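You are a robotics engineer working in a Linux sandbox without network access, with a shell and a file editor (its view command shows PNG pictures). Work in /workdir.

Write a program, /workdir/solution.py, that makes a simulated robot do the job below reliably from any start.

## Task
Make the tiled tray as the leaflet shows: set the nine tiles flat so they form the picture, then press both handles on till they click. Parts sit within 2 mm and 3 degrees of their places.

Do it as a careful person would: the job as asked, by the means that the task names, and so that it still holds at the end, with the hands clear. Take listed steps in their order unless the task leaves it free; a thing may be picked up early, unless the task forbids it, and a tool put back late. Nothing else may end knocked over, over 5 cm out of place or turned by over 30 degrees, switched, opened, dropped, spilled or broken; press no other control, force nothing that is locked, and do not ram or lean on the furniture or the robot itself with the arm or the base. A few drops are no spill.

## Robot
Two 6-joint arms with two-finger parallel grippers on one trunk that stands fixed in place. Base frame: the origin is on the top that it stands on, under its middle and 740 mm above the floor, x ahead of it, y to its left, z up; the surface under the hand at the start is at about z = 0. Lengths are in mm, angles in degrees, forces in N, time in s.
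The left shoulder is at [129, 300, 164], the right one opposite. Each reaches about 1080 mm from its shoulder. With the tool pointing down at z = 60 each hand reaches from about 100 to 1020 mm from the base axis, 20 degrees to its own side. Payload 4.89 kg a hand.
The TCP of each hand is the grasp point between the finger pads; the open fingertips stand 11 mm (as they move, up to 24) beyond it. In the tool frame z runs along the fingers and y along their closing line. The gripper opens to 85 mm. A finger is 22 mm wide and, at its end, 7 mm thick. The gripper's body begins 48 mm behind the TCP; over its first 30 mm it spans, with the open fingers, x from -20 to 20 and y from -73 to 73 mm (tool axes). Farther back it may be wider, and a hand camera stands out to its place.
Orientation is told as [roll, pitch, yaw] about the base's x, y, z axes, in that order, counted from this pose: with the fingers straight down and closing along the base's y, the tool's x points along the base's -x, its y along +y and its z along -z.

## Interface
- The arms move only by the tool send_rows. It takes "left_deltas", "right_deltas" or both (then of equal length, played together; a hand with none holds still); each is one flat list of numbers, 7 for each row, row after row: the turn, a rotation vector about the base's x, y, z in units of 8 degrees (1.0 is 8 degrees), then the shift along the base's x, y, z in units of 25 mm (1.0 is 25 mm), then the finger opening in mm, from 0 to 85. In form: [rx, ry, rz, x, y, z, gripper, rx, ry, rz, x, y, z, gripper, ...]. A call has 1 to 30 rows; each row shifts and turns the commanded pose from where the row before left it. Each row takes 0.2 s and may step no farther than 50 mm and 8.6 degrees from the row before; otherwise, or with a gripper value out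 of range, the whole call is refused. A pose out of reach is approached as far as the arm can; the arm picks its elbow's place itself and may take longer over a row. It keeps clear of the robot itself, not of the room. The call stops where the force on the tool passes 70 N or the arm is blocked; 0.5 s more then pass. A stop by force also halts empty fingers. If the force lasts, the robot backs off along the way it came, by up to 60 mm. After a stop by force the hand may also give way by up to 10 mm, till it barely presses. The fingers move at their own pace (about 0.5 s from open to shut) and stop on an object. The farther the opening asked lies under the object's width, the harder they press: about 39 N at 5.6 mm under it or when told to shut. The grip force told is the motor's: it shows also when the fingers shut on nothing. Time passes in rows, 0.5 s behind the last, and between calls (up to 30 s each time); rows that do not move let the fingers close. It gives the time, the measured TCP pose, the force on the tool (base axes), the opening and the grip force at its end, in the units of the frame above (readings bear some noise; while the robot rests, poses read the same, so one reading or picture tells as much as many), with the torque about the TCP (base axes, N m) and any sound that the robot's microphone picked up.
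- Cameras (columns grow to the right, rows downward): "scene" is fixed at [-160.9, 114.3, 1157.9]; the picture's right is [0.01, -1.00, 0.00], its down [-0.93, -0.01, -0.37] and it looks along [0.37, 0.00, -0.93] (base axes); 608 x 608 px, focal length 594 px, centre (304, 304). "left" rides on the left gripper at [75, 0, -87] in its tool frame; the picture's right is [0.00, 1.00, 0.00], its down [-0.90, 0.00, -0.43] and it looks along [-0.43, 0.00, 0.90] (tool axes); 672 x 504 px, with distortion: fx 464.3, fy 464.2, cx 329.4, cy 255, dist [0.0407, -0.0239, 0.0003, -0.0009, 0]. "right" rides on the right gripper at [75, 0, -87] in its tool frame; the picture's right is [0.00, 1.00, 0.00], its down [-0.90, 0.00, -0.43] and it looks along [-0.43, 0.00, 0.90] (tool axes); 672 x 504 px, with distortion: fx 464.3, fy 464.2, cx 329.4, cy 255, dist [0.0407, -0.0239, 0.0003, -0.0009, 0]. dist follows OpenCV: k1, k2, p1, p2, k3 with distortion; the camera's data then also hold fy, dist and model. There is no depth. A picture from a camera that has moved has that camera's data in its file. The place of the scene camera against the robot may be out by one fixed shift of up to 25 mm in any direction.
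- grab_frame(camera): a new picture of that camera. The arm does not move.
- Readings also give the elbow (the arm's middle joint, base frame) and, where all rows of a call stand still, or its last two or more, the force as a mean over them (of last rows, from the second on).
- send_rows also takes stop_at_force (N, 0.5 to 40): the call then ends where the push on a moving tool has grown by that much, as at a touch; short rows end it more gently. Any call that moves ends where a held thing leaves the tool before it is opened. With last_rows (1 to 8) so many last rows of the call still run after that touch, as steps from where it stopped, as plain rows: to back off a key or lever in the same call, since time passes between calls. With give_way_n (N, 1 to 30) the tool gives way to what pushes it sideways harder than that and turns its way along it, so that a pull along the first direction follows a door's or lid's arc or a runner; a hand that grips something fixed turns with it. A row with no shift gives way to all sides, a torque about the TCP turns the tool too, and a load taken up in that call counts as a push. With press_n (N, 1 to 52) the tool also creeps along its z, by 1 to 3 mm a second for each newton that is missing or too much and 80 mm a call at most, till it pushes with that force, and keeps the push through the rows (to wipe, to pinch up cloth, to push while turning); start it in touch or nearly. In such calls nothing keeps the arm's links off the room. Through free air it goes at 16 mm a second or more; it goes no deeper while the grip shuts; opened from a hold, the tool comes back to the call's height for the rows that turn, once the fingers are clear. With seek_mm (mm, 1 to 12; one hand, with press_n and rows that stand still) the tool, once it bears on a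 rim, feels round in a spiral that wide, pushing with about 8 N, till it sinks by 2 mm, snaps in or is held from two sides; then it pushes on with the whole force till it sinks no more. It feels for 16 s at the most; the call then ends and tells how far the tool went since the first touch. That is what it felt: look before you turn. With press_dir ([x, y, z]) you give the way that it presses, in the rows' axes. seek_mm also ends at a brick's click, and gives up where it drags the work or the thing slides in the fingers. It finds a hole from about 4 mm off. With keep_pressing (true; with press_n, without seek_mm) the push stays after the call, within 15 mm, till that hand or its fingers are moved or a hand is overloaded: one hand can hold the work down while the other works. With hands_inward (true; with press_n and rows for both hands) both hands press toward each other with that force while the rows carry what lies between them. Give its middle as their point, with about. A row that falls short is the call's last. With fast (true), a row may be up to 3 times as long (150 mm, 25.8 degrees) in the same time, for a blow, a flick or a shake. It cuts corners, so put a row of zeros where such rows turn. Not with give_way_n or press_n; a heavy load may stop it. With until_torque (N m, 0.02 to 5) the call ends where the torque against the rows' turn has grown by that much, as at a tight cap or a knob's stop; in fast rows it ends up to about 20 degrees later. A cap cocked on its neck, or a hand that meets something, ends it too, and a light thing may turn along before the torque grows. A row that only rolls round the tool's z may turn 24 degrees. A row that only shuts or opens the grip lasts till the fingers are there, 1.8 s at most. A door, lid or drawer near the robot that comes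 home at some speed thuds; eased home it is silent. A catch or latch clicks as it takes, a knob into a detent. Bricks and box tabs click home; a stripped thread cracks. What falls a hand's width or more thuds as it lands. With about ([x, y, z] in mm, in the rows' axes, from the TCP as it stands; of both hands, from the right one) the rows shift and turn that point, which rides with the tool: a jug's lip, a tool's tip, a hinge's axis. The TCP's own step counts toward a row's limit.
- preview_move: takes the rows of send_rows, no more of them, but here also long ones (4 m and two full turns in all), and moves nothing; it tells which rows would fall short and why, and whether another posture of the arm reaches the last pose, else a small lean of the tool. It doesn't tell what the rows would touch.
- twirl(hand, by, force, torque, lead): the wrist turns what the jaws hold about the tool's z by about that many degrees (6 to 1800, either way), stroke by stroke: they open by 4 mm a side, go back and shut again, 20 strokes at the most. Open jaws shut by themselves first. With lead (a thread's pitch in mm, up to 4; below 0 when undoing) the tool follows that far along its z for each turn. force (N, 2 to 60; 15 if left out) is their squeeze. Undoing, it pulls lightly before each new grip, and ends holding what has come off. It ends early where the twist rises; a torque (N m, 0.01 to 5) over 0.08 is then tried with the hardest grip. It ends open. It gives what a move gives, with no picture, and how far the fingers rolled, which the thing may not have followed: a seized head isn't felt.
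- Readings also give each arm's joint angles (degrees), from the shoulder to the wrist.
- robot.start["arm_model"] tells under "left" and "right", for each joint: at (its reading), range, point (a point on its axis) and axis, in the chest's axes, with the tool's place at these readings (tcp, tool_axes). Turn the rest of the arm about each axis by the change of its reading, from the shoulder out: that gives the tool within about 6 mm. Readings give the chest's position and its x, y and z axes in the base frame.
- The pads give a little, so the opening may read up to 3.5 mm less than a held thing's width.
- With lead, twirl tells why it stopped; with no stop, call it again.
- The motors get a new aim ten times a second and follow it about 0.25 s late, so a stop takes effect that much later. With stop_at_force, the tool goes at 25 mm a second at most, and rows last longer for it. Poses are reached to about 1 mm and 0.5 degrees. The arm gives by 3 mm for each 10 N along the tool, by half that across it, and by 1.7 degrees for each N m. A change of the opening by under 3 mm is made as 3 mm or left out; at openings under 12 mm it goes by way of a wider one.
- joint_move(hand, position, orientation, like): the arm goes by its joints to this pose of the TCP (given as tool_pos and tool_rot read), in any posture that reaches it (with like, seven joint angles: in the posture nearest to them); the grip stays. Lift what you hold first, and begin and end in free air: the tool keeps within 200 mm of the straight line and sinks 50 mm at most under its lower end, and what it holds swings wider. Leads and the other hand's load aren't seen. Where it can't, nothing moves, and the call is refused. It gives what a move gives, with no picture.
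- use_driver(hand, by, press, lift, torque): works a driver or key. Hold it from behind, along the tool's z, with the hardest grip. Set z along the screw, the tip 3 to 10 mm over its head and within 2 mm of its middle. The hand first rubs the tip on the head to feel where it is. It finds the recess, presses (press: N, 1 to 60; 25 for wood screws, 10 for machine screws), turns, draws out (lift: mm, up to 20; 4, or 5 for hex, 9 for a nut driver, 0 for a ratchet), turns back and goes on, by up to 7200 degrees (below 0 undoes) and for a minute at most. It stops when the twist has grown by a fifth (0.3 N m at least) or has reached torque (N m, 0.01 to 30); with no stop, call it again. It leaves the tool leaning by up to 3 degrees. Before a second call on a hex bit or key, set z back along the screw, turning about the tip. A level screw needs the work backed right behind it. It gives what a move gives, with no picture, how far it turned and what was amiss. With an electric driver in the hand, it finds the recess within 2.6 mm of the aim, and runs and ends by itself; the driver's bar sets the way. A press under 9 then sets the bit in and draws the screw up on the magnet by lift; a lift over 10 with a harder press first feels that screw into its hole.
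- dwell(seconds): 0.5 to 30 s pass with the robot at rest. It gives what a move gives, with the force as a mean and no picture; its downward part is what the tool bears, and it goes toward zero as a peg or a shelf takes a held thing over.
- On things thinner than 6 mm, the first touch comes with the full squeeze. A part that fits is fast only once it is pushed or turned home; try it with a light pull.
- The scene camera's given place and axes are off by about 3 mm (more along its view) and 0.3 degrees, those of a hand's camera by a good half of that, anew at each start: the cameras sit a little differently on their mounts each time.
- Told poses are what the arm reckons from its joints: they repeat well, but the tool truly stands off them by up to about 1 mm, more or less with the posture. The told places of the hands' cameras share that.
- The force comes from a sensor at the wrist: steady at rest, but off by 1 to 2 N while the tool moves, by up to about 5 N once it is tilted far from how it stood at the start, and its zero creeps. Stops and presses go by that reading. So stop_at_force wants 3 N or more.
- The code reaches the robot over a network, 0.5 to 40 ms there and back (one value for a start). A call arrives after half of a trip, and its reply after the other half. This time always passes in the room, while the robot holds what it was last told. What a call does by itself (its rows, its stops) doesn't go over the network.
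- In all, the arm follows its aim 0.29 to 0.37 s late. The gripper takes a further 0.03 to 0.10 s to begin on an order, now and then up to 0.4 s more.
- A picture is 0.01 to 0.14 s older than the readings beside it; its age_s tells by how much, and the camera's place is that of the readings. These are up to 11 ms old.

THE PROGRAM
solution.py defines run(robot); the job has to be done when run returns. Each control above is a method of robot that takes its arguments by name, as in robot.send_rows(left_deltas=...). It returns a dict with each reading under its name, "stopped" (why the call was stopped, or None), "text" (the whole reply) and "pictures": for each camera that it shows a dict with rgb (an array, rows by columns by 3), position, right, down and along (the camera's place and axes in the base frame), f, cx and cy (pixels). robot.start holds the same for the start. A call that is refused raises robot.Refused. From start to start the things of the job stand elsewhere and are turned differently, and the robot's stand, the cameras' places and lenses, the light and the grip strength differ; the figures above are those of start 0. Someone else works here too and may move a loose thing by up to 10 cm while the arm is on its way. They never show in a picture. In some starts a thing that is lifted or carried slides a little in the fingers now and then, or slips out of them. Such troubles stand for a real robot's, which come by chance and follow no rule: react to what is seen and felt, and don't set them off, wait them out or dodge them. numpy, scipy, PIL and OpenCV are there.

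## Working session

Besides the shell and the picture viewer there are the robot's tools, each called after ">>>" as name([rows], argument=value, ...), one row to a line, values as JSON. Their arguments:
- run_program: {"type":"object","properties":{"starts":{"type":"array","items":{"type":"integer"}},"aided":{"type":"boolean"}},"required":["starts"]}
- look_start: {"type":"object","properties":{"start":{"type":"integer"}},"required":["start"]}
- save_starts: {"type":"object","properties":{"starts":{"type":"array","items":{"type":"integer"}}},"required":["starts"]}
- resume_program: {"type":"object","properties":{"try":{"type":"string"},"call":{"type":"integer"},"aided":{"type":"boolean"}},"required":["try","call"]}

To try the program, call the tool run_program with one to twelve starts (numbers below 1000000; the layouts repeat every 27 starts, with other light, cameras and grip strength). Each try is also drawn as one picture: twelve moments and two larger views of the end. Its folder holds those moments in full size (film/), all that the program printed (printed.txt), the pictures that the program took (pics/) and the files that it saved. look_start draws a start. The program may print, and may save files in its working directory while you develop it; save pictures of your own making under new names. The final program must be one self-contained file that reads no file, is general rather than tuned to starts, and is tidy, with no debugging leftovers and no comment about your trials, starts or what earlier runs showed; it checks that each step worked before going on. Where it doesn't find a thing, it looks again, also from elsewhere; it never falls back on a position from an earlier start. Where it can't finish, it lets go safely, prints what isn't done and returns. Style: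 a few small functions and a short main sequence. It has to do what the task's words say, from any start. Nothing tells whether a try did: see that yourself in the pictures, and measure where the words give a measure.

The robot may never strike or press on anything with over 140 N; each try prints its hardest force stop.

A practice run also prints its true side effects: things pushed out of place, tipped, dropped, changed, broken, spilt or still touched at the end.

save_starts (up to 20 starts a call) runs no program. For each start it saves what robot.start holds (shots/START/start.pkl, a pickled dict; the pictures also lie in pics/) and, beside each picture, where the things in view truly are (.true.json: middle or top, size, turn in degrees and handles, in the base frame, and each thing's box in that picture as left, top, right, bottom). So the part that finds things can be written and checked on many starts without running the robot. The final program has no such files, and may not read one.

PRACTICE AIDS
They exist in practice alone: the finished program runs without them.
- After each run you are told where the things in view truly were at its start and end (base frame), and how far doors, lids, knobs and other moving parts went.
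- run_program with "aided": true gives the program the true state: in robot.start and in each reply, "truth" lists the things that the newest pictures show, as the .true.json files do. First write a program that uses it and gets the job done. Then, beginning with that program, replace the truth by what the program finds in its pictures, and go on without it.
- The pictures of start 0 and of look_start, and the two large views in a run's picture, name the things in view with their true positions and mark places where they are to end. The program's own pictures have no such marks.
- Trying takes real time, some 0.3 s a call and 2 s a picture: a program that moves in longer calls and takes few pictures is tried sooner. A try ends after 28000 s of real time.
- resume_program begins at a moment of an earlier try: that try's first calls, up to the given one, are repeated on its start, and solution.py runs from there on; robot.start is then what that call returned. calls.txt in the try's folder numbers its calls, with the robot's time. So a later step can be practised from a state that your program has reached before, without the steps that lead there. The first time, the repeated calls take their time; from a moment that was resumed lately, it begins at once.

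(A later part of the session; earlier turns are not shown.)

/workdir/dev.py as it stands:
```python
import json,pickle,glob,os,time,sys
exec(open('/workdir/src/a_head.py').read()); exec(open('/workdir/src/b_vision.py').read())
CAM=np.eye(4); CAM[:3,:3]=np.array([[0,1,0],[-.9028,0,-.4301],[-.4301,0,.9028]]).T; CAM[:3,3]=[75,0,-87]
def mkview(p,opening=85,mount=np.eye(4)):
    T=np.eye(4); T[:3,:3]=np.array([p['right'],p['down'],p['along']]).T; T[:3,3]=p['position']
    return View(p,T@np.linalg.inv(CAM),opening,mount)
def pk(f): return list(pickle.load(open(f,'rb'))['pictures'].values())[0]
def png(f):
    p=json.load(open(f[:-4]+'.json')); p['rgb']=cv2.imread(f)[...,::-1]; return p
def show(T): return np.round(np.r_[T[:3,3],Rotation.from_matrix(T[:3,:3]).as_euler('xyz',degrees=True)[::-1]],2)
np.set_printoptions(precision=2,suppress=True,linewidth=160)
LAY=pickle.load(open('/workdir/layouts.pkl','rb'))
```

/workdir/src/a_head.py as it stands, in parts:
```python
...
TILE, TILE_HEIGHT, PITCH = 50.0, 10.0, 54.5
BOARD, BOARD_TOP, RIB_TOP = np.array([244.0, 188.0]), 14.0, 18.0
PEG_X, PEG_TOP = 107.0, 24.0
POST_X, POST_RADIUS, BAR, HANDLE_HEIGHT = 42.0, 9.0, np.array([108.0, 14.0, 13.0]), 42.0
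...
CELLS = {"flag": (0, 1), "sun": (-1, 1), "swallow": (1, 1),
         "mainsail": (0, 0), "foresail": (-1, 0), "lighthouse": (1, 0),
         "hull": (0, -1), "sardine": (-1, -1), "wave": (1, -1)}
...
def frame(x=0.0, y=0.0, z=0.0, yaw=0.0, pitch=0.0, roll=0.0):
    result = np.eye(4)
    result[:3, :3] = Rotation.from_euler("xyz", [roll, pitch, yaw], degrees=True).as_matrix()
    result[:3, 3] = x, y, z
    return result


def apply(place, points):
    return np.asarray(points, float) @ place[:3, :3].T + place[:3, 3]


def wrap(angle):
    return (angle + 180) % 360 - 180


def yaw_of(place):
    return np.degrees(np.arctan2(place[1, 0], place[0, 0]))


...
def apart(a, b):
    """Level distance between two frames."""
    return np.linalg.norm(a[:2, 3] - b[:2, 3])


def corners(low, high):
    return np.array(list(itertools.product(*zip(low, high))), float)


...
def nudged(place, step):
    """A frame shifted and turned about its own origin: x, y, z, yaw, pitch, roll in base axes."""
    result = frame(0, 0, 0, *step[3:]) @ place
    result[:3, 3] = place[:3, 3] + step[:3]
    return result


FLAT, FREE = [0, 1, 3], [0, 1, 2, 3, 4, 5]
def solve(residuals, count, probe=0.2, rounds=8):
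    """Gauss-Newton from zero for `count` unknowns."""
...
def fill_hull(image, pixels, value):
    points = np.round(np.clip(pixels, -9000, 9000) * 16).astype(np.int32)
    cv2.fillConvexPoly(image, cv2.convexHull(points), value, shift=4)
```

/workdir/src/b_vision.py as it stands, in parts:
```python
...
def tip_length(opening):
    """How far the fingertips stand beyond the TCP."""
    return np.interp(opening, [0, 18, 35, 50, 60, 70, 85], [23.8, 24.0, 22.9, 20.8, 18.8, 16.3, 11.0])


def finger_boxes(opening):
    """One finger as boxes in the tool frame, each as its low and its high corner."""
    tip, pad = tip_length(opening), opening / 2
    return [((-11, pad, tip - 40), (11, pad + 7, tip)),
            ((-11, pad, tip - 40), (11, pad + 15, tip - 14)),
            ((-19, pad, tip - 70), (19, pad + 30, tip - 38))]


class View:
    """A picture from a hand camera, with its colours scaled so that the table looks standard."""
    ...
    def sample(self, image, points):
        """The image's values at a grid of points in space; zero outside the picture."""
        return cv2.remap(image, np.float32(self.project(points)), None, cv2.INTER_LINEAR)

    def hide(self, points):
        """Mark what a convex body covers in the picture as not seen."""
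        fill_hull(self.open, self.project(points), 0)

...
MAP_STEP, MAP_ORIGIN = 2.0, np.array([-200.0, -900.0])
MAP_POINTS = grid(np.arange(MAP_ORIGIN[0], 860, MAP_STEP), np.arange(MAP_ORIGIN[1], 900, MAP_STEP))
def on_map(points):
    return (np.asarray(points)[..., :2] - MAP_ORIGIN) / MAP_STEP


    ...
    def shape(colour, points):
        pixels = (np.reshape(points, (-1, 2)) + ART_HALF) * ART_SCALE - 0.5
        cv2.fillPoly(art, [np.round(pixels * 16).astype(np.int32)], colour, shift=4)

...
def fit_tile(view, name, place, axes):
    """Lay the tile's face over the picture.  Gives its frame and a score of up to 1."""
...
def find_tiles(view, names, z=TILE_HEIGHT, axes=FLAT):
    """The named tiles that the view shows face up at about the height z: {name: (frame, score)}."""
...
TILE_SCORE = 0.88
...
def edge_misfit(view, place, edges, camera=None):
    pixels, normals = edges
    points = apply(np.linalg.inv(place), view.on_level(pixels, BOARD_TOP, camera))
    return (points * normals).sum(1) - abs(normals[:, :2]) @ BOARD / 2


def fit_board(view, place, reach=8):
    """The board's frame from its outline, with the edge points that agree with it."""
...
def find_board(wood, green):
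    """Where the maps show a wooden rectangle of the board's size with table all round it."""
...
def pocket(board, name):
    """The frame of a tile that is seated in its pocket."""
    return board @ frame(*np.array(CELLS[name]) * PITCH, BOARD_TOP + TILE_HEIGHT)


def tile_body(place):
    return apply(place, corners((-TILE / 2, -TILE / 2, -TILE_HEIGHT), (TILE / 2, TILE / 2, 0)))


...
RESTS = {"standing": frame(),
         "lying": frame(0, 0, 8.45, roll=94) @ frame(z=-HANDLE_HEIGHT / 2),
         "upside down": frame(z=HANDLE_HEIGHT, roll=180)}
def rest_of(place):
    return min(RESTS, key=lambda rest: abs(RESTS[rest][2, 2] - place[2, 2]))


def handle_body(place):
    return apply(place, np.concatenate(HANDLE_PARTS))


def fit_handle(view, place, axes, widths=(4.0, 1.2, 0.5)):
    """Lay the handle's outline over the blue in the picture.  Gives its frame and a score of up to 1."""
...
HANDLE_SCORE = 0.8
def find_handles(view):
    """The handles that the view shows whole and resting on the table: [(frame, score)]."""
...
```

View /workdir/pics/a.png

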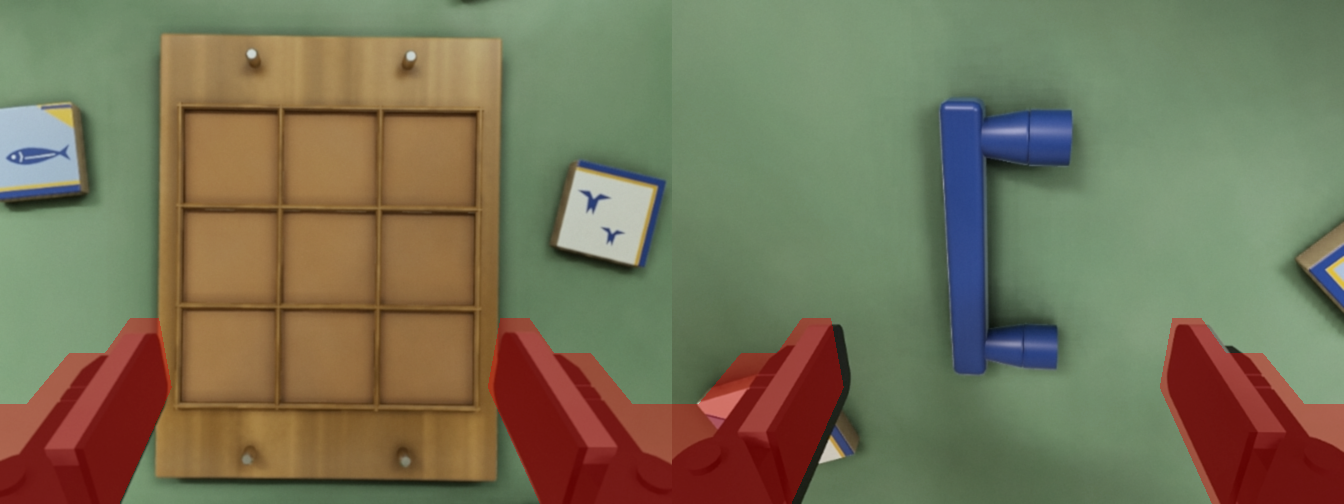

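```bash
cd /workdir; cat > src/c_arm.py <<'E'
# ---------------------------------------------------------------- arms

FINGERS_DOWN = np.diag([-1.0, 1.0, -1.0, 1.0])
WRIST_BACK, WRIST_ASIDE, WRIST_LINK = 242.0, 134.0, 100.0
CAMERA_AT, CAMERA_LEAN = np.array([75.0, 0.0, -87.0]), 25.5


class Setback(Exception):
    """A step did not work; the job looks again and retries."""


def tool_frame(pose):
    return frame(*pose) @ FINGERS_DOWN


def hand_pose(tool):
    yaw, pitch = np.arctan2(-tool[0, 1], tool[1, 1]), np.arctan2(tool[2, 0], -tool[2, 2])
    return np.r_[tool[:3, 3], np.degrees([yaw, pitch])]


def raised(pose, height):
    return pose + [0, 0, height, 0, 0]


def backed(pose, distance):
    """The pose drawn back along the fingers."""
    return pose - np.r_[tool_frame(pose)[:3, 2], 0, 0] * distance


def aimed(point, distance, yaw, pitch):
    """The pose that has a point in the middle of the hand camera's picture."""
    eye = np.asarray(point) - tool_frame([0, 0, 0, yaw, pitch - CAMERA_LEAN])[:3, 2] * distance
    return np.r_[eye - apply(tool_frame([0, 0, 0, yaw, pitch]), CAMERA_AT), yaw, pitch]


def filled(low, high, spacing=7):
    axes = [np.linspace(a, b, int(np.ceil((b - a) / spacing)) + 1) for a, b in zip(low, high)]
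    return np.array(list(itertools.product(*axes)))


def hand_points(opening):
    """Points that fill the fingers, the gripper's body, the camera and the wrist, in the tool frame."""
    finger = np.concatenate([filled(*box) for box in finger_boxes(opening)])
    shaft = filled((-50, -50, -290), (50, 50, -80), 12.5)
    shaft = shaft[np.hypot(*shaft[:, :2].T) <= np.where(shaft[:, 2] < -150, 50, 38)]
    return np.r_[finger, finger * [1, -1, 1], filled((-20, -73, -78), (20, 73, -48), 15), shaft,
                 filled(CAMERA_AT - 24, CAMERA_AT + 24, 16)]


def subdivided(path, step, turn=8.0):
    poses = [path[0]]
    for a, b in zip(path, path[1:]):
        count = max(np.linalg.norm(b[:3] - a[:3]) / step, np.linalg.norm(b[3:] - a[3:]) / turn, 1)
        poses += list(np.linspace(a, b, int(np.ceil(count)) + 1)[1:])
    return poses


class Arm:
    def __init__(self, robot, name, readings):
        self.robot, self.name, self.readings = robot, name, readings
        self.side = 1 if name == "left" else -1
        self.base = np.add(readings["arm_model"][name]["point"][0], readings["chest position"])[:2]
        self.opening, self.mounting, self.board, self.parked = 85.0, None, None, False

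    def reading(self, what):
        return np.array(self.readings[f"{self.name}_{what}"], float)

    @property
    def tool(self):
        return frame(*self.reading("tool_pos"), *self.reading("tool_rot")[::-1]) @ FINGERS_DOWN

    @property
    def pose(self):
        joints = self.reading("joint angles")
        return self.wound(hand_pose(self.tool), self.side * (joints[-1] - joints[0]))

    @property
    def gap(self):
        return float(self.reading("finger_gap"))

    def wrist(self, pose):
        """Bearing and distance of the wrist from the arm's base."""
        x, y = backed(pose, WRIST_BACK)[:2] - self.base
        return self.side * (wrap(self.side * np.degrees(np.arctan2(y, x)) - 20) + 20), np.hypot(x, y)

    def heading(self, pose):
        """The way the arm points, which is the yaw at which the last joint is in its middle."""
        bearing, distance = self.wrist(pose)
        return bearing + self.side * np.degrees(np.arcsin(WRIST_ASIDE / max(distance, WRIST_ASIDE)))

    def wound(self, pose, near=None):
        near = self.heading(pose) if near is None else near
        return np.r_[pose[:3], near + wrap(pose[3] - near), pose[4]]

    def twist(self, pose):
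        return abs(wrap(pose[3] - self.heading(pose)))

    def may_reach(self, pose):
        return 235 < self.wrist(pose)[1] < 900 and self.twist(pose) < 168

    def around(self, bearing, distance, z, yaw, pitch):
        """The pose that has the wrist at this bearing and distance from the arm's base."""
        wrist = self.base + distance * np.array([np.cos(np.radians(bearing)), np.sin(np.radians(bearing))])
        return np.r_[backed(np.r_[wrist, 0, yaw, pitch], -WRIST_BACK)[:2], z, yaw, pitch]

    def upright(self, outward, distance, z):
        """Fingers down and untwisted, at a bearing counted outward from straight ahead."""
        pose = self.around(self.side * outward, distance, z, 0, 0)
        return np.r_[pose[:3], self.heading(pose), 0]

    def arc(self, start, goal):
        """Poses that swing the wrist round the arm's base."""
        a, b = (np.r_[self.wrist(pose), pose[2:]] for pose in (start, goal))
        count = int(np.clip(max(abs(b - a)[[0, 3, 4]] / [20, 45, 20]) + 2, 2, 8))
        return [self.around(*between) for between in np.linspace(a, b, count)[1:]]

    def wrist_points(self, pose):
        """Points under the joint housing that stands off the wrist."""
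        heading = np.radians(self.heading(pose))
        outward = self.side * np.array([-np.sin(heading), np.cos(heading), 0])
        link = self.side * np.cross(outward, tool_frame(pose)[:3, 2])
        joint = backed(pose, WRIST_BACK)[:3] + WRIST_LINK * link / np.linalg.norm(link)
        return (joint + np.outer([0, 60, 127], outward)[:, None] + corners((-35, -35, -50), (35, 35, 0))).reshape(-1, 3)

    def rows(self, path):
        tools = [self.tool] + [tool_frame(pose) for pose in path]
        return [[*Rotation.from_matrix(b[:3, :3] @ a[:3, :3].T).as_rotvec(degrees=True) / 8,
                 *(b - a)[:3, 3] / 25, self.opening] for a, b in zip(tools, tools[1:])]

    def can_follow(self, path):
        try:
            reply = self.robot.preview_move(**{f"{self.name}_deltas": np.ravel(self.rows(path)).tolist()})
        except self.robot.Refused:
            return False
        return "fall short" not in reply["text"]

    def send(self, rows, **options):
        """Play rows; tells whether they were stopped."""
        self.parked = False
        for i in range(0, len(rows), 30):
            deltas = np.ravel(rows[i:i + 30]).tolist()
            self.readings = self.robot.send_rows(**{f"{self.name}_deltas": deltas}, **options)
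            if self.readings["stopped"]:
                return True
        return False

    def still(self, count):
        return [[0, 0, 0, 0, 0, 0, self.opening]] * count

    def follow(self, path, step=45.0):
        stopped = self.send(self.rows(subdivided([self.pose, *path], step)[1:]) + self.still(1))
        if stopped or np.linalg.norm(self.pose[:3] - path[-1][:3]) > 15:
            raise Setback(f"the {self.name} arm stopped on its way: {self.readings['stopped']}")

    def settle(self, pose, within=0.3):
        """Go to a pose nearby, and correct what the joints fell short."""
        for _ in range(5):
            self.follow([pose], step=15)
            if np.linalg.norm(self.pose[:3] - pose[:3]) < within:
                break

    def feel(self, pose, force=4.0, step=1.5):
        """Creep toward a pose; tells whether something was touched."""
        return self.send(self.rows(subdivided([self.pose, pose], step)[1:]), stop_at_force=force)

    def grip(self, opening):
        self.opening = float(opening)
        self.send(self.still(3))

    def look(self):
        picture = self.robot.grab_frame(camera=self.name)["pictures"][self.name]
        return View(picture, self.tool, self.gap, np.eye(4) if self.mounting is None else self.mounting)


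E
cat > src/d_cell.py <<'E'
# ---------------------------------------------------------------- the bench

HANDLES = ["first handle", "second handle"]
HIGH = 370.0

# Bearings outward from straight ahead, and distances from an arm's base, to look down from.
SURVEY = [(30, 320), (-15, 340), (-45, 520), (-70, 320)]
WIDER_SURVEY = [(70, 300), (20, 540), (-15, 520), (-45, 250), (-60, 640), (-85, 450), (-95, 280)]


def body(name, place):
    return handle_body(place) if name in HANDLES else tile_body(place)


def middle(name, place):
    return place @ frame(z=HANDLE_HEIGHT / 2) if name in HANDLES else place


class Bench:
    """What is known of the table and the parts on it, and the arms' ways among them."""

    def __init__(self, robot):
        self.arms = [Arm(robot, name, robot.start) for name in ("right", "left")]
        self.things, self.done, self.board = {}, set(), None
        self.green = np.zeros(MAP_POINTS.shape[:2], bool)
        self.bare = np.uint8(MAP_POINTS[..., 0] < 200)

    def heights(self, margin, without=()):
        """A map of how high things stand.  What isn't known to be low is taken for tall."""
        bare = cv2.morphologyEx(self.bare | self.green, cv2.MORPH_CLOSE, np.ones((13, 13), np.uint8))
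        inside = cv2.distanceTransform(1 - bare, cv2.DIST_L2, 3) * MAP_STEP
        heights = np.minimum(inside * (2.0 if margin < 8 else 6.0), 275)
        heights[MAP_POINTS[..., 0] > max(MAP_POINTS[self.green][:, 0].max(initial=0), 650)] = 2000
        bodies = [body(name, place) for name, place in self.things.items() if name not in without]
        if self.board is not None and "board" not in without:
            bodies.append(apply(self.board, corners([*-BOARD / 2, 0], [*BOARD / 2, PEG_TOP])))
        for points in sorted(bodies, key=lambda points: points[:, 2].max()):
            fill_hull(heights, on_map(points), points[:, 2].max())
        for centre, radius in [(arm.base, 84) for arm in self.arms] + [((0, 0), 52)]:
            cv2.circle(heights, tuple(on_map(centre).astype(int).tolist()), int(radius / MAP_STEP), 50, -1)
        size = 2 * int(margin / MAP_STEP) + 1
        return cv2.dilate(heights, cv2.getStructuringElement(cv2.MORPH_ELLIPSE, (size, size)))

    def clear(self, arm, path, heights, points):
        """Whether points that ride with the tool, and the wrist, pass over everything on the map."""
        for pose in subdivided(path, 10):
            world = np.r_[apply(tool_frame(pose), points), arm.wrist_points(pose)]
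            column, row = np.clip(np.round(on_map(world)).astype(int), 0, np.array(heights.shape[::-1]) - 1).T
            if (world[:, 2] < np.where(heights[row, column] > 0, heights[row, column] + 3, -3)).any():
                return False
        return True

    def ways(self, arm, start, goal, heights, points):
        """Clear paths between two poses, lowest and shortest first."""
        for detour, lift in itertools.product((False, True), (0, 25, 60, 150, 300)):
            z = min(min(start[2], goal[2]) + lift, HIGH)
            stops = [raised(pose, max(z - pose[2], 0)) for pose in (start, goal)]
            if detour:
                stops.insert(1, arm.upright(-25, 400, max(stops[0][2], stops[1][2])))
            path = [stops[0]] + [pose for a, b in zip(stops, stops[1:]) for pose in arm.arc(a, b)] + [goal]
            if self.clear(arm, path, heights, points):
                yield path

    def travel(self, arm, goals, load=np.zeros((0, 3)), without=()):
        """Take the hand to the first of these poses that it can get to; tells whether it did."""
        heights, points = self.heights(5, without), np.r_[hand_points(arm.opening), load]
        for goal in filter(arm.may_reach, goals):
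            for path in self.ways(arm, arm.pose, arm.wound(goal), heights, points):
                if arm.can_follow(path):
                    arm.follow(path)
                    return True
        return False

    def use(self, arm):
        """Swing the other arm back, out of this one's way."""
        other = self.arms[1 - self.arms.index(arm)]
        if not other.parked:
            other.parked = self.travel(other, [other.upright(outward, 480, HIGH) for outward in (125, 90, 50)])

    def look_down(self, arm, point, distance):
        """A view of a point from above, or None if the arm can't get there."""
        heading = arm.heading(np.r_[point, 0, 0])
        poses = [aimed(point, distance, heading + turn, pitch)
                 for pitch, turn in itertools.product((CAMERA_LEAN, 0), (0, -arm.side * 50, arm.side * 50))]
        return arm.look() if self.travel(arm, poses) else None

    def take_in(self, view, scores):
        """Note the bare table and the loose parts that a view shows."""
        self.green |= view.sample(view.green * view.open, MAP_POINTS) > 0.8
        tiles = find_tiles(view, [name for name in CELLS if name not in self.done])
        seen = list(tiles.items())
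        for name, place in self.things.items():
            if name in self.done:
                view.hide(body(name, place))
        for place, _ in tiles.values():
            view.hide(tile_body(place))
        for place, score in find_handles(view):
            loose = [name for name in HANDLES if name not in self.done]
            same = [name for name in loose if name in self.things
                    and apart(middle(name, place), middle(name, self.things[name])) < 40]
            unknown = [name for name in loose if name not in self.things]
            self.note((same + unknown + sorted(loose, key=lambda name: scores.get(name, 0)))[:1], place, score, scores)
        for name, (place, score) in seen:
            self.note([name], place, score, scores)

    def note(self, names, place, score, scores):
        for name in names:
            if score > scores.get(name, 0):
                self.things[name], scores[name] = place, score
                self.mark_bare(body(name, place), 30)

    def mark_bare(self, points, margin):
        around = points[:, None] + corners((-margin, -margin, 0), (margin, margin, 0))
        fill_hull(self.bare, on_map(around.reshape(-1, 3)), 1)

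    def missing(self):
        names = [name for name in [*CELLS, *HANDLES] if name not in self.things]
        return names + ["board"] * (self.board is None)

    def survey(self):
        """Look over the table with both hands, more widely while something is missing."""
        scores, wood = {}, np.zeros_like(self.green)
        for spots in SURVEY, WIDER_SURVEY:
            for arm in sorted(self.arms, key=lambda arm: arm.parked):
                for outward, distance in spots:
                    if spots is WIDER_SURVEY and not self.missing():
                        return
                    self.use(arm)
                    view = self.look_down(arm, [*arm.upright(outward, distance, 0)[:2], 0], 460)
                    if view:
                        wood |= view.sample(view.wood * view.open, MAP_POINTS + [0, 0, BOARD_TOP]) > 0.5
                        self.take_in(view, scores)
                    if self.board is None and (spots is WIDER_SURVEY or (outward, distance) == spots[-1]):
                        self.board = find_board(wood, self.green)
        
    def calibrate(self, arm):
        """Find how the hand's camera truly sits, from views of the board from several sides."""
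        centre = self.board[:3, 3] + [0, 0, BOARD_TOP]
        heading, shots = arm.heading(np.r_[centre, 0, 0]), []
        for distance, turn, pitch in (300, 0, 25), (290, 95, 25), (210, 140, 0), (210, 0, 5), (210, -140, 0), (290, -95, 25):
            poses = [aimed(centre, distance + more, heading + turn * part, pitch) for more in (0, 60) for part in (1, 0.6)]
            if self.travel(arm, poses):
                view = arm.look()
                shots.append((view, fit_board(view, self.board, reach=12)[1]))
        shots = [(view, edges) for view, edges in shots if len(edges[0]) > 40]

        def misfit(x):
            mounting, board = frame(*x[:3], *x[3:6] / 8), nudged(self.board, [*x[6:8], 0, x[8] / 2, 0, 0])
            errors = [edge_misfit(view, board, edges, view.told @ mounting) - x[9] for view, edges in shots]
            return np.concatenate(errors + [0.4 * x[:6], 4 * x[9:]])

        x = solve(misfit, 10)
        if len(shots) < 3 or misfit(x).std() > 0.5:
            self.board = None
            raise Setback("the views of the board don't agree")
        arm.mounting = frame(*x[:3], *x[3:6] / 8)
        self.board = arm.board = nudged(self.board, [*x[6:8], 0, x[8] / 2, 0, 0])

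    def measure_board(self, arm):
        """Fix the board's place as this arm sees it, from above."""
        if arm.mounting is None:
            return self.calibrate(arm)
        view = self.look_down(arm, self.board[:3, 3], 310)
        if view is None:
            raise Setback("the board can't be looked at")
        board, edges = fit_board(view, self.board)
        if len(edges[0]) < 100:
            self.board = None
            raise Setback("the board isn't where it was")
        self.board = arm.board = board


E
cat > src/e_job.py <<'E'
# ---------------------------------------------------------------- moving parts

LOOK_BACK = 55.0


class Grip:
    """A way to hold a part: the tool's frame in the part's, the part's width there, and a cost."""

    def __init__(self, tool, width, cost=0.0):
        self.tool, self.width, self.cost = tool, width, cost
        self.opening = width + (14 if width > 30 else 20)


def grip_from_above(place, point, yaw, lean, width, cost):
    """The grip that puts the lowest corner of the fingertips at the height of a point."""
    tips = np.r_[point[:2], point[2] + 11 * abs(np.sin(np.radians(lean))), yaw, lean]
    return Grip(np.linalg.inv(place) @ tool_frame(backed(tips, tip_length(width))), width, cost)


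def load_points(name, grip):
    if name in HANDLES:
        return apply(np.linalg.inv(grip), filled((-54, -9, 0), (54, 9, HANDLE_HEIGHT), 14))
    return apply(np.linalg.inv(grip), filled((-25, -25, -TILE_HEIGHT), (25, 25, 0), 12.5))


def plan(bench, name, grips, goals, hover, onto=()):
    """An arm, a grip and a goal that let the part be carried from where it is to that goal."""
    place = bench.things[name]
    tight, roomy = bench.heights(3, [name]), bench.heights(12, [name])
    ground = bench.heights(3, [name, *onto]) if onto else roomy
    options = {arm: [] for arm in bench.arms}
    for arm, grip in itertools.product(bench.arms, grips):
        pick, points = arm.wound(hand_pose(place @ grip.tool)), hand_points(grip.opening)
        down = [backed(pick, LOOK_BACK), pick]
        if arm.may_reach(pick) and bench.clear(arm, down, tight, points):
            cost = grip.cost + 1.5 * (not bench.clear(arm, down, roomy, points)) + arm.parked
            cost += (arm.twist(pick) / 160) ** 4 + max(arm.wrist(pick)[1] - 700, 0) / 100
            options[arm].append((cost, grip, pick))
    for arm in sorted(bench.arms, key=lambda arm: min((option[0] for option in options[arm]), default=0)):
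        for _, grip, pick in sorted(options[arm], key=lambda option: option[0]):
            points = np.r_[hand_points(grip.opening), load_points(name, grip.tool)]
            puts = ((goal, arm.wound(hand_pose(goal @ grip.tool))) for goal in goals(arm, grip))
            puts = ((goal, put) for goal, put in puts if arm.may_reach(put)
                    and bench.clear(arm, [put, raised(put, hover)], ground, points))
            puts = list(itertools.islice(puts, 6))
            if not puts:
                continue
            bench.use(arm)
            above = backed(pick, LOOK_BACK)
            ways = bench.ways(arm, arm.pose, above, bench.heights(5), hand_points(grip.opening))
            there = next((way + [pick] for way in ways if arm.can_follow(way + [pick])), None)
            for goal, put in puts if there else []:
                for way in bench.ways(arm, backed(pick, 30), raised(put, hover), tight, points):
                    if arm.can_follow(there + way + [put]):
                        return arm, grip, goal
    return None


def sight(view, name, place):
    """The part's frame if the view shows it resting at about that place."""
    if name in HANDLES:
        place, score = fit_handle(view, place, FLAT)
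        return place if score > HANDLE_SCORE else None
    place, score = fit_tile(view, name, place, FLAT)
    return place if score > TILE_SCORE else None


def pick_up(bench, arm, name, grip):
    """Look at the part from close by, grip it and lift it.  Gives the tool's frame in the part's."""
    arm.opening = grip.opening
    for _ in range(3):
        expected = bench.things[name]
        if not bench.travel(arm, [backed(hand_pose(expected @ grip.tool), LOOK_BACK)]):
            raise Setback(f"no way to the {name}")
        place = sight(arm.look(), name, expected)
        if place is None:
            raise Setback(f"the {name} isn't where it was")
        bench.things[name] = place
        if apart(place, expected) < 10:
            break
    pose = arm.wound(hand_pose(place @ grip.tool), arm.pose[3])
    clearance = apply(tool_frame(pose), hand_points(grip.opening))[:, 2].min()
    arm.settle(backed(pose, 14), within=0.6)
    if name in CELLS:
        touched = arm.feel(raised(pose, -clearance - 3), step=2)
        error = arm.pose[2] - (pose[2] - clearance)
        if not touched or abs(error) > 2.5:
            raise Setback(f"the fingers didn't come down beside the {name}")
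        pose = raised(pose, error)
    elif arm.feel(pose, step=2):
        raise Setback(f"the fingers didn't come down beside the {name}")
    arm.settle(pose, within=0.4)
    arm.grip(grip.width - 8)
    held = np.linalg.inv(place) @ arm.tool
    if not -4.5 < arm.gap - grip.width < 2:
        raise Setback(f"the fingers didn't close on the {name}")
    arm.follow([backed(arm.pose, 30)], step=10)
    return held


def carry(bench, arm, name, grip, held, goal, hover):
    if not bench.travel(arm, [raised(hand_pose(goal @ held), hover)], load_points(name, held), [name]):
        raise Setback(f"no way to carry the {name}")
    if arm.gap < grip.width - 6:
        raise Setback(f"the {name} slipped out")


def let_go(arm, grip, rise=45):
    arm.grip(grip.width + 8)
    arm.follow([backed(arm.pose, rise)], step=15)


def free_spots(bench, name, arm):
    """Places on the bare table that both suit this arm and leave room for the fingers, best first."""
    room = cv2.distanceTransform(np.uint8(bench.green & (bench.heights(3, [name]) == 0)), cv2.DIST_L2, 3) * MAP_STEP
    points, room = MAP_POINTS[::15, ::15, :2].reshape(-1, 2), room[::15, ::15].ravel()
    own, nearest = np.linalg.norm(points - arm.base, axis=1), [np.linalg.norm(points - a.base, axis=1) for a in bench.arms]
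    good = (room > 48) & (np.min(nearest, 0) > 280) & (own < 750) & (points[:, 0] > 150)
    cost = np.linalg.norm(points - bench.things[name][:2, 3], axis=1) / 400 + np.maximum(90 - room, 0) / 20 + own / 800
    return points[good][np.argsort(cost[good])][:40]


def set_down(bench, name, grips, rest, turns):
    """Move a part to a free spot, resting as told, with the tool turned by one of `turns` from the arm."""
    def goals(arm, grip):
        for spot, turn in itertools.product(free_spots(bench, name, arm), turns):
            yaw = arm.heading(np.r_[spot, 0, 0, 0]) + turn - hand_pose(rest @ grip.tool)[3]
            yield frame(*spot, 0, yaw) @ rest

    found = plan(bench, name, grips, goals, hover=25)
    if not found:
        return False
    arm, grip, goal = found
    if arm.mounting is None:
        bench.calibrate(arm)
    held = pick_up(bench, arm, name, grip)
    carry(bench, arm, name, grip, held, goal, hover=25)
    bench.things[name] = goal
    arm.feel(raised(arm.pose, -32), step=2)
    let_go(arm, grip, LOOK_BACK)
    return True


LEANS = (0, 15, -15, 30, -30, 45, 55)


# ---------------------------------------------------------------- setting tiles

def tile_grips(bench, name):
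    """Upright grips on the tile's upper edge.  Where a finger will come over a neighbour, they are shallower."""
    place, grips = bench.things[name], []
    for quarter in range(4):
        across = np.array([(0, 1), (1, 0)][quarter % 2])
        hemmed = any(CELLS[other] in (tuple(CELLS[name] + across), tuple(CELLS[name] - across))
                     for other in bench.done & set(CELLS))
        point = place[:3, 3] - [0, 0, 3.5 if hemmed else 5.3]
        grips.append(grip_from_above(place, point, yaw_of(place) + 90 * quarter, 0, TILE, 2 * hemmed))
    return grips


def bring_tile_out(bench, name):
    """Move a tile that no upright hand can take to its pocket out to a better spot."""
    place = bench.things[name]
    grips = [grip_from_above(place, place[:3, 3] - [0, 0, 8.5], yaw_of(place) + 90 * quarter, lean, TILE, abs(lean) / 30)
             for quarter, lean in itertools.product(range(4), LEANS)]
    if not set_down(bench, name, grips, frame(z=TILE_HEIGHT), (0, 45, -45, 135, -135)):
        raise Setback(f"no arm can take the {name}")


def set_tile(bench, name):
    found = plan(bench, name, tile_grips(bench, name), lambda arm, grip: [pocket(bench.board, name)],
                 hover=25, onto=["board", *bench.done])
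    if not found:
        return bring_tile_out(bench, name)
    arm, grip, _ = found
    if arm.board is not bench.board:
        bench.measure_board(arm)
    held = pick_up(bench, arm, name, grip)
    carry(bench, arm, name, grip, held, pocket(bench.board, name), hover=25)
    view = arm.look()
    loose, score = fit_tile(view, name, arm.tool @ np.linalg.inv(held), FREE)
    tile, score = fit_tile(view, name, arm.tool @ np.linalg.inv(held), FLAT)
    view.hide(tile_body(tile))
    board, edges = fit_board(view, bench.board, 3)
    print("  HELD", name, "prior", show(held), "flat", show(np.linalg.inv(tile) @ arm.tool), "free", show(np.linalg.inv(loose) @ arm.tool), round(score, 3))
    print("  BOARD", show(np.linalg.inv(bench.board) @ board), len(edges[0]), np.unique(edges[1], axis=0).tolist())
    pose = arm.wound(hand_pose(pocket(board, name) @ np.linalg.inv(tile) @ arm.tool), arm.pose[3])
    arm.settle(raised(pose, 6.5))
    touched = arm.feel(raised(pose, -2), step=1)
    print("  DOWN", touched, arm.pose - pose, arm.reading("force"))
    let_go(arm, grip, 40)
    view = arm.look()
    for axes in FLAT, FREE:
        tile, score = fit_tile(view, name, pocket(board, name), axes)
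        print("  SEAT", show(np.linalg.inv(pocket(board, name)) @ tile), round(score, 3))
    bench.things[name] = pocket(board, name)
    bench.done.add(name)


# ---------------------------------------------------------------- fitting handles

def bar_grips(place, leans, offsets=(0,)):
    """Grips from above across the bar."""
    grips = []
    for offset, turn, lean in itertools.product(offsets, (0, 180), leans):
        point = apply(place, [offset, 0, HANDLE_HEIGHT - BAR[2] / 2])
        point[2] = max(point[2] - 9, 1.5)
        grips.append(grip_from_above(place, point, yaw_of(place) + turn, lean, BAR[1], abs(lean) / 30 + abs(offset) / 30))
    return grips


def post_grips(slant):
    """Grips on a post of a lying handle, with the fingers slanting toward the bar."""
    tool = frame(roll=-90 - slant) @ frame(0, -12, 0) @ frame(z=1.8 + tip_length(18), yaw=90) @ FINGERS_DOWN
    return [Grip(frame(x) @ tool, 2 * POST_RADIUS) for x in (POST_X, -POST_X)]
E
python3 - <<'E'
exec(open('dev.py').read()); exec(open('src/c_arm.py').read()); exec(open('src/d_cell.py').read()); exec(open('src/e_job.py').read())
for r in [-70,70,-110,110]:
  for y in (90,-90):
    for n in (12,-12):
      tool = frame(roll=r) @ frame(0, n, 1.8 + tip_length(18), yaw=y) @ FINGERS_DOWN
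      tip=apply(tool,[0,0,24])
      if tool[1,2]<0 and tool[2,2]<0 and tool[2,0]>0 and tip[2]>0: print(r,y,n,tip,hand_pose(RESTS['lying']@tool),hand_pose(tool))
E
```

```text
-70 90 -12 [ 0.   -2.41 11.89] [  0.    -0.51  28.6   90.   -24.  ] [ 0.   20.14 20.1  90.   70.  ]
```

```bash
cd /workdir; python3 - <<'E'
s=open('src/e_job.py').read()
i=s.index('def post_grips')
s=s[:i]+'''def post_grips():
    """Grips on a post of a lying handle, slanted so that they still clear the table once it stands."""
    tool = frame(roll=-70) @ frame(0, -12, 1.8 + tip_length(18), yaw=90) @ FINGERS_DOWN
    return [Grip(frame(x) @ tool, 2 * POST_RADIUS) for x in (POST_X, -POST_X)]


def bring_handle_out(bench, name):
    """Move a handle as it rests to a spot and a turn that suit the arm better."""
    place = bench.things[name]
    rest = rest_of(place)
    grips = bar_grips(place, LEANS, (0, 22, -22))
    if not set_down(bench, name, grips, RESTS[rest], (90, -90, 45, -45, 0)):
        raise Setback(f"no arm can take the {name}")


def stand_up(bench, name):
    if not set_down(bench, name, post_grips(), RESTS["standing"], (0, 25, -25, 50, -50)):
        bring_handle_out(bench, name)


def pegs(board, end, turn=90):
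    """The frame of a handle that is home at one end of the board."""
    return board @ frame(end * PEG_X, 0, BOARD_TOP, turn)


def press_on(bench, name, end):
    found = plan(bench, name, bar_grips(bench.things[name], [0]),
                 lambda arm, grip: [pegs(bench.board, end, turn) for turn in (90, -90)],
                 hover=30, onto=["board", *CELLS])
    if not found:
        return bring_handle_out(bench, name)
    arm, grip, goal = found
    seat = np.linalg.inv(bench.board) @ goal
    if arm.board is not bench.board:
        bench.measure_board(arm)
    held = pick_up(bench, arm, name, grip)
    carry(bench, arm, name, grip, held, bench.board @ seat, hover=30)
    view = arm.look()
    loose, score2 = fit_handle(view, arm.tool @ np.linalg.inv(held), FREE, (1.2, 0.5))
    handle, score = fit_handle(view, arm.tool @ np.linalg.inv(held), FLAT, (1.2, 0.5))
    view.hide(handle_body(handle))
    board, edges = fit_board(view, bench.board, 3)
    print("  HELD", name, "prior", show(held), "flat", show(np.linalg.inv(handle) @ arm.tool), "free", show(np.linalg.inv(loose) @ arm.tool), round(score, 3), round(score2, 3))
    print("  BOARD", show(np.linalg.inv(bench.board) @ board), len(edges[0]), np.unique(edges[1], axis=0).tolist())
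    pose = arm.wound(hand_pose(board @ seat @ np.linalg.inv(held) @ held @ held), arm.pose[3])
    pose = arm.wound(hand_pose(board @ seat @ held), arm.pose[3])
    arm.settle(raised(pose, 12.5))
    touched = arm.feel(raised(pose, -2), step=1)
    print("  DOWN", touched, arm.pose - pose, arm.reading("force"), arm.readings.get("sound"))
    for force in 10, 20, 30, 40, 50:
        arm.send(arm.still(10), press_n=force)
        print("  PRESS", force, arm.pose - pose, arm.reading("force"), [line for line in arm.readings["text"].splitlines() if not line.startswith(("left", "right", "chest"))])
    let_go(arm, grip, 50)
    view = arm.look()
    for axes in FLAT, FREE:
        handle, score = fit_handle(view, board @ seat, axes)
        print("  SEAT", show(np.linalg.inv(board @ seat) @ handle), round(score, 3))
    bench.things[name] = board @ seat
    bench.done.add(name)


def run(robot):
    bench = Bench(robot)
    for arm in bench.arms:
        arm.follow([raised(arm.pose, max(HIGH - arm.pose[2], 0))])
    bench.survey()
    report(bench)
    bench.mark_bare(apply(bench.board, corners([*-BOARD / 2, 0], [*BOARD / 2, 0])), 30)
    for name in CELLS:
        while name not in bench.done:
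            set_tile(bench, name)
    for name, end in zip(HANDLES, (1, -1)):
        while name not in bench.done:
            if rest_of(bench.things[name]) == "standing":
                press_on(bench, name, end)
            else:
                stand_up(bench, name)
'''
s=s.replace("    pose = arm.wound(hand_pose(board @ seat @ np.linalg.inv(held) @ held @ held), arm.pose[3])\n","")
open('src/e_job.py','w').write(s)
E
cat > src/z_debug.py <<'E'


# ======== DEBUG
import time, pickle
np.set_printoptions(precision=2,suppress=True,linewidth=200)
def show(T): return np.round(np.r_[T[:3,3],Rotation.from_matrix(T[:3,:3]).as_euler('xyz',degrees=True)[::-1]],2)
def report(bench):
    print('board',None if bench.board is None else show(bench.board))
    for n,p in bench.things.items(): print('  ',n,show(p))
    cv2.imwrite('map.png',np.uint8(np.dstack([np.clip(bench.heights(3)*3,0,255),bench.green*120,bench.bare*60])).transpose(1,0,2)[::-1,::-1])
_count={'prev':0,'look':0}
def _wrap(owner,name,fmt):
    f=getattr(owner,name) if owner else globals()[name]
    def g(*a,**k):
        r=f(*a,**k); s=fmt(r,*a,**k)
        if s: print(s)
        return r
    if owner: setattr(owner,name,g)
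    else: globals()[name]=g
def _prev(r,arm,path): _count['prev']+=1
_wrap(Arm,'can_follow',_prev)
_look=Arm.look
def _dlook(arm):
    _count['look']+=1
    v=_look(arm)
    pickle.dump(dict(n=_count['look'],arm=arm.name,tool=arm.tool,gap=arm.gap,mounting=arm.mounting,told=v.told),open('look%03d.pkl'%_count['look'],'wb'))
    return v
Arm.look=_dlook
_wrap(None,'plan',lambda r,b,name,*a,**k: f"plan {name}: "+('none' if not r else f"{r[0].name} pick {hand_pose(b.things[name]@r[1].tool)} put {hand_pose(r[2]@r[1].tool)}")+f" previews {_count['prev']} looks {_count['look']} t {max(x.readings['t'] for x in b.arms)}")
_wrap(Bench,'calibrate',lambda r,b,arm: f"calibrated {arm.name} {show(arm.mounting)} board {show(b.board)}")
_wrap(Bench,'measure_board',lambda r,b,arm: f"  board by {arm.name} {show(b.board)}")
_wrap(None,'pick_up',lambda r,b,arm,name,grip: f"  picked {name} at {show(b.things[name])} gap {arm.gap} dz {(r-grip.tool)[:3,3]}")
def _send(r,arm,*a,**k):
    x=[l for l in arm.readings['text'].splitlines() if not l.startswith(('left','right','chest','t:')) and 'changed by as much as was asked' not in l]
    if x: return f"   !! t {arm.readings['t']} {arm.name} {arm.pose} gap {arm.gap} {x}"
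_wrap(Arm,'send',_send)
E
cat > build.sh <<'E'
cd /workdir
cat src/a_head.py src/b_vision.py src/c_arm.py src/d_cell.py src/e_job.py > solution.py
if [ "$1" != final ]; then cat src/z_debug.py >> solution.py; fi
python3 -c "exec(open('solution.py').read())"
E
sh build.sh
```

```text
(no output)
```

>>> run_program(starts=[0])

```text
start 0: the program crashed; ended at 322 s after 233 calls; force stops 0; side effects: none; picture: runs/009_start0/film.png
truly, at the start (base frame, mm): oak board middle [337.0, -23.0, 12.0], turned 179.0 degrees; sun tile middle [260.0, -336.0, 5.0], turned -121.0 degrees; flag tile middle [441.0, 246.0, 5.0], turned 43.0 degrees; swallow tile middle [313.0, 134.0, 5.0], turned 76.0 degrees; foresail tile middle [122.0, -108.0, 5.0], turned 29.0 degrees; mainsail tile middle [147.0, 169.0, 5.0], turned 3.0 degrees; lighthouse tile middle [157.0, 70.0, 5.0], turned -75.0 degrees; sardine tile middle [277.0, -188.0, 5.0], turned 95.0 degrees; hull tile middle [264.0, -478.0, 5.0], turned -86.0 degrees; wave tile middle [267.0, 440.0, 5.0], turned -18.0 degrees; tray handle middle [322.0, 303.0, 8.0], turned -66.0 degrees; tray handle middle [172.0, -326.0, 8.0], turned -1.0 degrees; grout box middle [692.0, 457.0, 85.0], turned -86.0 degrees; leaflet middle [605.0, -83.0, 133.0], turned -81.0 degrees
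truly, at the end (base frame, mm): oak board middle [337.0, -23.0, 12.0], turned 179.0 degrees; sun tile middle [392.0, -79.0, 21.0], turned 179.0 degrees; flag tile middle [336.0, -78.0, 19.0], turned 179.0 degrees; swallow tile middle [281.0, -77.0, 19.0], turned 179.0 degrees; foresail tile middle [391.0, -25.0, 19.0], turned 179.0 degrees; mainsail tile middle [337.0, -24.0, 19.0], turned 179.0 degrees; lighthouse tile middle [282.0, -22.0, 20.0], turned 179.0 degrees; sardine tile middle [277.0, -188.0, 5.0], turned 95.0 degrees; hull tile middle [279.0, -599.0, 5.0], turned -68.0 degrees; wave tile middle [267.0, 440.0, 5.0], turned -18.0 degrees; tray handle middle [322.0, 303.0, 8.0], turned -66.0 degrees; tray handle middle [172.0, -326.0, 8.0], turned -1.0 degrees; felt pad box middle [642.0, -511.0, 55.0], turned -100.0 degrees; cork sheet box middle [642.0, -503.0, 20.0], turned -94.0 degrees
.06] 0.989
plan foresail: left pick [ 124.66 -108.48   27.3   -60.73    0.  ] put [392.12 -23.39  41.3   89.23   0.  ] previews 34 looks 26 t 190.8
  picked foresail at [ 122.93 -108.     10.     29.31    0.      0.  ] gap 49.9 dz [-0.12  0.06  0.9 ]
  HELD foresail prior [ -0.12   0.06  18.2   90.29   0.3  180.  ] flat [  0.97   2.29  18.19  89.95   0.3  180.  ] free [  1.4   15.21  26.86  89.65   5.13 177.83] 0.867
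  BOARD [0.33 0.38 0.   0.04 0.   0.  ] 70 [[-1.0, 0.0, 0.0], [0.0, -1.0, 0.0]]
  DOWN True [ 0.42  0.51  3.41 -0.02  0.2 ] [-0.4  0.7  0.9]
  SEAT [ 0.39 -0.57  0.   -0.18  0.    0.  ] 0.979
  SEAT [ 0.62  1.12  2.45 -0.09 -0.59 -0.17] 0.979
plan lighthouse: left pick [159.67  72.87  27.3   14.63   0.  ] put [283.13 -21.92  41.3  -90.77   0.  ] previews 38 looks 29 t 220.9
  picked lighthouse at [158.52  70.99  10.   -75.09   0.     0.  ] gap 49.9 dz [-0.6  -0.27  0.4 ]
  HELD lighthouse prior [  -0.6    -0.27   17.7   -90.01   -0.1  -179.8 ] flat [   0.83    1.34   17.71  -90.18   -0.1  -179.8 ] free [   0.77    2.48   16.36  -90.26   -0.89 -179.35] 0.95
  BOARD [ 0.41  0.22  0.   -0.08  0.    0.  ] 32 [[0.0, 1.0, 0.0], [1.0, 0.0, 0.0]]
  DOWN True [-0.27  0.3   3.09  0.04 -0.1 ] [-0.4  0.2  0.2]
  SEAT [-0.02  0.17  0.    0.33  0.    0.  ] 0.975
  SEAT [-0.22 -1.33  3.04 -0.04 -3.67  0.61] 0.991
plan hull: none previews 40 looks 32 t 252.0
plan hull: right pick [ 267.49 -484.9    24.44  -85.64   15.  ] put [ 282.07 -604.97   24.44  -67.39   15.  ] previews 43 looks 32 t 263.8
calibrated right [-0.3   0.04 -0.4  -0.1   0.04  0.26] board [338.17 -24.22   0.   179.16   0.     0.  ]
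  picked hull at [ 264.83 -478.82   10.    -85.53    0.      0.  ] gap 49.9 dz [ 1.02  0.07 -1.34]
plan hull: right pick [ 280.   -600.     25.5  -157.39    0.  ] put [338.96  30.27  39.5   89.16   0.  ] previews 53 looks 39 t 317.8
Traceback (most recent call last):
  File "solution.py", line 1102, in run
    set_tile(bench, name)
    ~~~~~~~~^^^^^^^^^^^^^
  File "solution.py", line 999, in set_tile
    held = pick_up(bench, arm, name, grip)
  File "solution.py", line 1123, in g
    r=f(*a,**k); s=fmt(r,*a,**k)
  File "solution.py", line 898, in pick_up
    raise Setback(f"the {name} isn't where it was")
<run_path>.Setback: the hull isn't where it was
```

```bash
cd /workdir; wc -l solution.py; head -60 runs/009_start0/printed.txt | cut -c1-220; ls runs/009_start0/pics | grep png | tr '\n' ' '
```

```text
1144 solution.py
board [ 341.  -23.    0. -180.    0.    0.]
   hull [ 267.08 -479.53   10.    -85.64    0.      0.  ]
   first handle [ 154.58 -326.16    9.91   89.33    0.     94.  ]
   sun [ 263.57 -336.9    10.   -120.56    0.      0.  ]
   sardine [ 279.48 -184.16   10.     95.52    0.      0.  ]
   swallow [314.92 137.21  10.    75.68   0.     0.  ]
   foresail [ 124.66 -108.48   10.     29.27    0.      0.  ]
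   flag [442.75 248.79  10.    42.91   0.     0.  ]
   wave [268.26 441.36  10.   -18.42   0.     0.  ]
   second handle [314.58 324.94   9.91  24.17   0.    94.  ]
   mainsail [149.35 171.23  10.     2.63   0.     0.  ]
   lighthouse [159.67  72.87  10.   -75.37   0.     0.  ]
plan flag: left pick [442.75 248.79  25.5  -47.09   0.  ] put [341.  -77.5  39.5  90.    0. ] previews 12 looks 8 t 51.4
calibrated left [-1.75  0.8  -3.68 -0.25 -0.07  0.05] board [337.62 -22.66   0.   179.23   0.     0.  ]
  board by left [337.62 -22.66   0.   179.23   0.     0.  ]
  picked flag at [442.3  246.66  10.    43.24   0.     0.  ] gap 49.9 dz [-0.25 -0.26  0.2 ]
  HELD flag prior [  -0.25   -0.26   15.7    89.86    0.1  -179.8 ] flat [   0.67    1.25   15.69   89.33    0.1  -179.8 ] free [   1.66    3.57   23.9    88.87   -6.82 -177.95] 0.932
  BOARD [ 0. -0.  0. -0.  0.  0.] 7 [[-1.0, 0.0, 0.0], [1.0, 0.0, 0.0]]
  DOWN True [ 0.3  -0.01  3.41 -0.06 -0.3 ] [-0.2  0.6  0. ]
  SEAT [ 0.37 -0.71  0.    0.04  0.    0.  ] 0.99
  SEAT [ 0.35 -1.75 -2.1  -0.01  0.03 -2.3 ] 0.991
plan sun: left pick [ 263.57 -336.9    25.5  -120.56    0.  ] put [391.38 -77.89  39.5  179.23   0.  ] previews 22 looks 17 t 100.9
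  picked sun at [ 260.08 -336.05   10.   -120.45    0.      0.  ] gap 49.9 dz [ 1.17 -0.1   0.7 ]
  HELD sun prior [  1.17  -0.1   16.2  179.95   0.   179.9 ] flat [ -0.12   1.09  16.21 179.68  -0.   179.9 ] free [  0.28   1.14  15.85 179.67  -0.85 180.  ] 0.923
  BOARD [ 0.    0.03  0.   -0.11  0.    0.  ] 37 [[0.0, 1.0, 0.0]]
  DOWN True [ 0.52  0.52  4.09  0.11 -0.3 ] [-0.2 -0.2  0.3]
  SEAT [ 0.61 -0.3   0.   -0.21  0.    0.  ] 0.944
  SEAT [-1.03 -0.43  3.57 -0.35  4.98 -0.46] 0.97
plan swallow: left pick [ 314.92  137.21   25.5  -104.32    0.  ] put [282.39 -76.42  39.5   -0.77   0.  ] previews 26 looks 20 t 135.2
  picked swallow at [313.68 134.62  10.    76.1    0.     0.  ] gap 49.9 dz [0.2  0.33 0.8 ]
  HELD swallow prior [   0.2     0.33   16.3    -0.1    -0.2  -179.8 ] flat [   2.3     1.03   16.32   -0.19   -0.2  -179.8 ] free [   1.99    1.05   15.99   -0.17   -0.72 -179.78] 0.963
  BOARD [-0.   -0.65  0.   -0.02  0.    0.  ] 35 [[0.0, 1.0, 0.0]]
  DOWN True [-0.07 -0.35  0.38  0.08  0.2 ] [-0.1  0.5  0.5]
  SEAT [0.33 0.25 0.   0.13 0.   0.  ] 0.99
  SEAT [0.59 0.21 0.69 0.07 0.96 0.04] 0.992
plan mainsail: left pick [149.35 171.23  25.5  -87.37   0.  ] put [337.62 -22.66  39.5   89.23   0.  ] previews 30 looks 23 t 161.1
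  picked mainsail at [148.07 169.    10.     2.7    0.     0.  ] gap 49.9 dz [0.14 0.29 0.1 ]
  HELD mainsail prior [   0.14    0.29   15.6    90.1     0.1  -179.9 ] flat [   0.67    2.51   15.58   89.59    0.1  -179.9 ] free [   0.73    1.91   17.33   89.54   -3.38 -179.87] 0.969
  BOARD [0.26 0.11 0.   0.06 0.   0.  ] 39 [[-1.0, 0.0, 0.0], [0.0, -1.0, 0.0], [1.0, 0.0, 0.0]]
  DOWN True [ 0.44 -0.23  3.92 -0.18  0.1 ] [0.3 0.  1. ]
  SEAT [-0.09 -0.78  0.   -0.1   0.    0.  ] 0.989
  SEAT [-0.03 -0.41  2.02 -0.22  0.23  4.06] 0.989
plan foresail: left pick [ 124.66 -108.48   27.3   -60.73    0.  ] put [392.12 -23.39  41.3   89.23   0.  ] previews 34 looks 26 t 190.8
  picked foresail at [ 122.93 -108.     10.     29.31    0.      0.  ] gap 49.9 dz [-0.12  0.06  0.9 ]
  HELD foresail prior [ -0.12   0.06  18.2   90.29   0.3  180.  ] flat [  0.97   2.29  18.19  89.95   0.3  180.  ] free [  1.4   15.21  26.86  89.65   5.13 177.83] 0.867
  BOARD [0.33 0.38 0.   0.04 0.   0.  ] 70 [[-1.0, 0.0, 0.0], [0.0, -1.0, 0.0]]
  DOWN True [ 0.42  0.51  3.41 -0.02  0.2 ] [-0.4  0.7  0.9]
  SEAT [ 0.39 -0.57  0.   -0.18  0.    0.  ] 0.979
  SEAT [ 0.62  1.12  2.45 -0.09 -0.59 -0.17] 0.979
plan lighthouse: left pick [159.67  72.87  27.3   14.63   0.  ] put [283.13 -21.92  41.3  -90.77   0.  ] previews 38 looks 29 t 220.9
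  picked lighthouse at [158.52  70.99  10.   -75.09   0.     0.  ] gap 49.9 dz [-0.6  -0.27  0.4 ]
  HELD lighthouse prior [  -0.6    -0.27   17.7   -90.01   -0.1  -179.8 ] flat [   0.83    1.34   17.71  -90.18   -0.1  -179.8 ] free [   0.77    2.48   16.36  -90.26   -0.89 -179.35] 0.95
  BOARD [ 0.41  0.22  0.   -0.08  0.    0.  ] 32 [[0.0, 1.0, 0.0], [1.0, 0.0, 0.0]]
  DOWN True [-0.27  0.3   3.09  0.04 -0.1 ] [-0.4  0.2  0.2]
  SEAT [-0.02  0.17  0.    0.33  0.    0.  ] 0.975
  SEAT [-0.22 -1.33  3.04 -0.04 -3.67  0.61] 0.991
plan hull: none previews 40 looks 32 t 252.0
plan hull: right pick [ 267.49 -484.9    24.44  -85.64   15.  ] put [ 282.07 -604.97   24.44  -67.39   15.  ] previews 43 looks 32 t 263.8
calibrated right [-0.3   0.04 -0.4  -0.1   0.04  0.26] board [338.17 -24.22   0.   179.16   0.     0.  ]
  picked hull at [ 264.83 -478.82   10.    -85.53    0.      0.  ] gap 49.9 dz [ 1.02  0.07 -1.34]
000_left.png 000_right.png 000_scene.png 008_right.png 012_right.png 016_right.png 019_right.png 028_left.png 031_left.png 035_left.png 038_left.png 044_left.png 047_left.png 051_left.png 055_left.png 059_left.png 062_left.png 066_left.png 077_left.png 084_left.png 091_left.png 105_left.png 116_left.png 121_left.png 134_left.png 139_left.png 145_left.png 154_left.png 164_left.png 170_left.png 179_left.png 188_left.png 194_left.png 207_left.png 217_left.png 227_right.png 230_right.png 234_right.png 237_right.png 240_right.png 243_right.png 247_right.png 267_right.png 
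```

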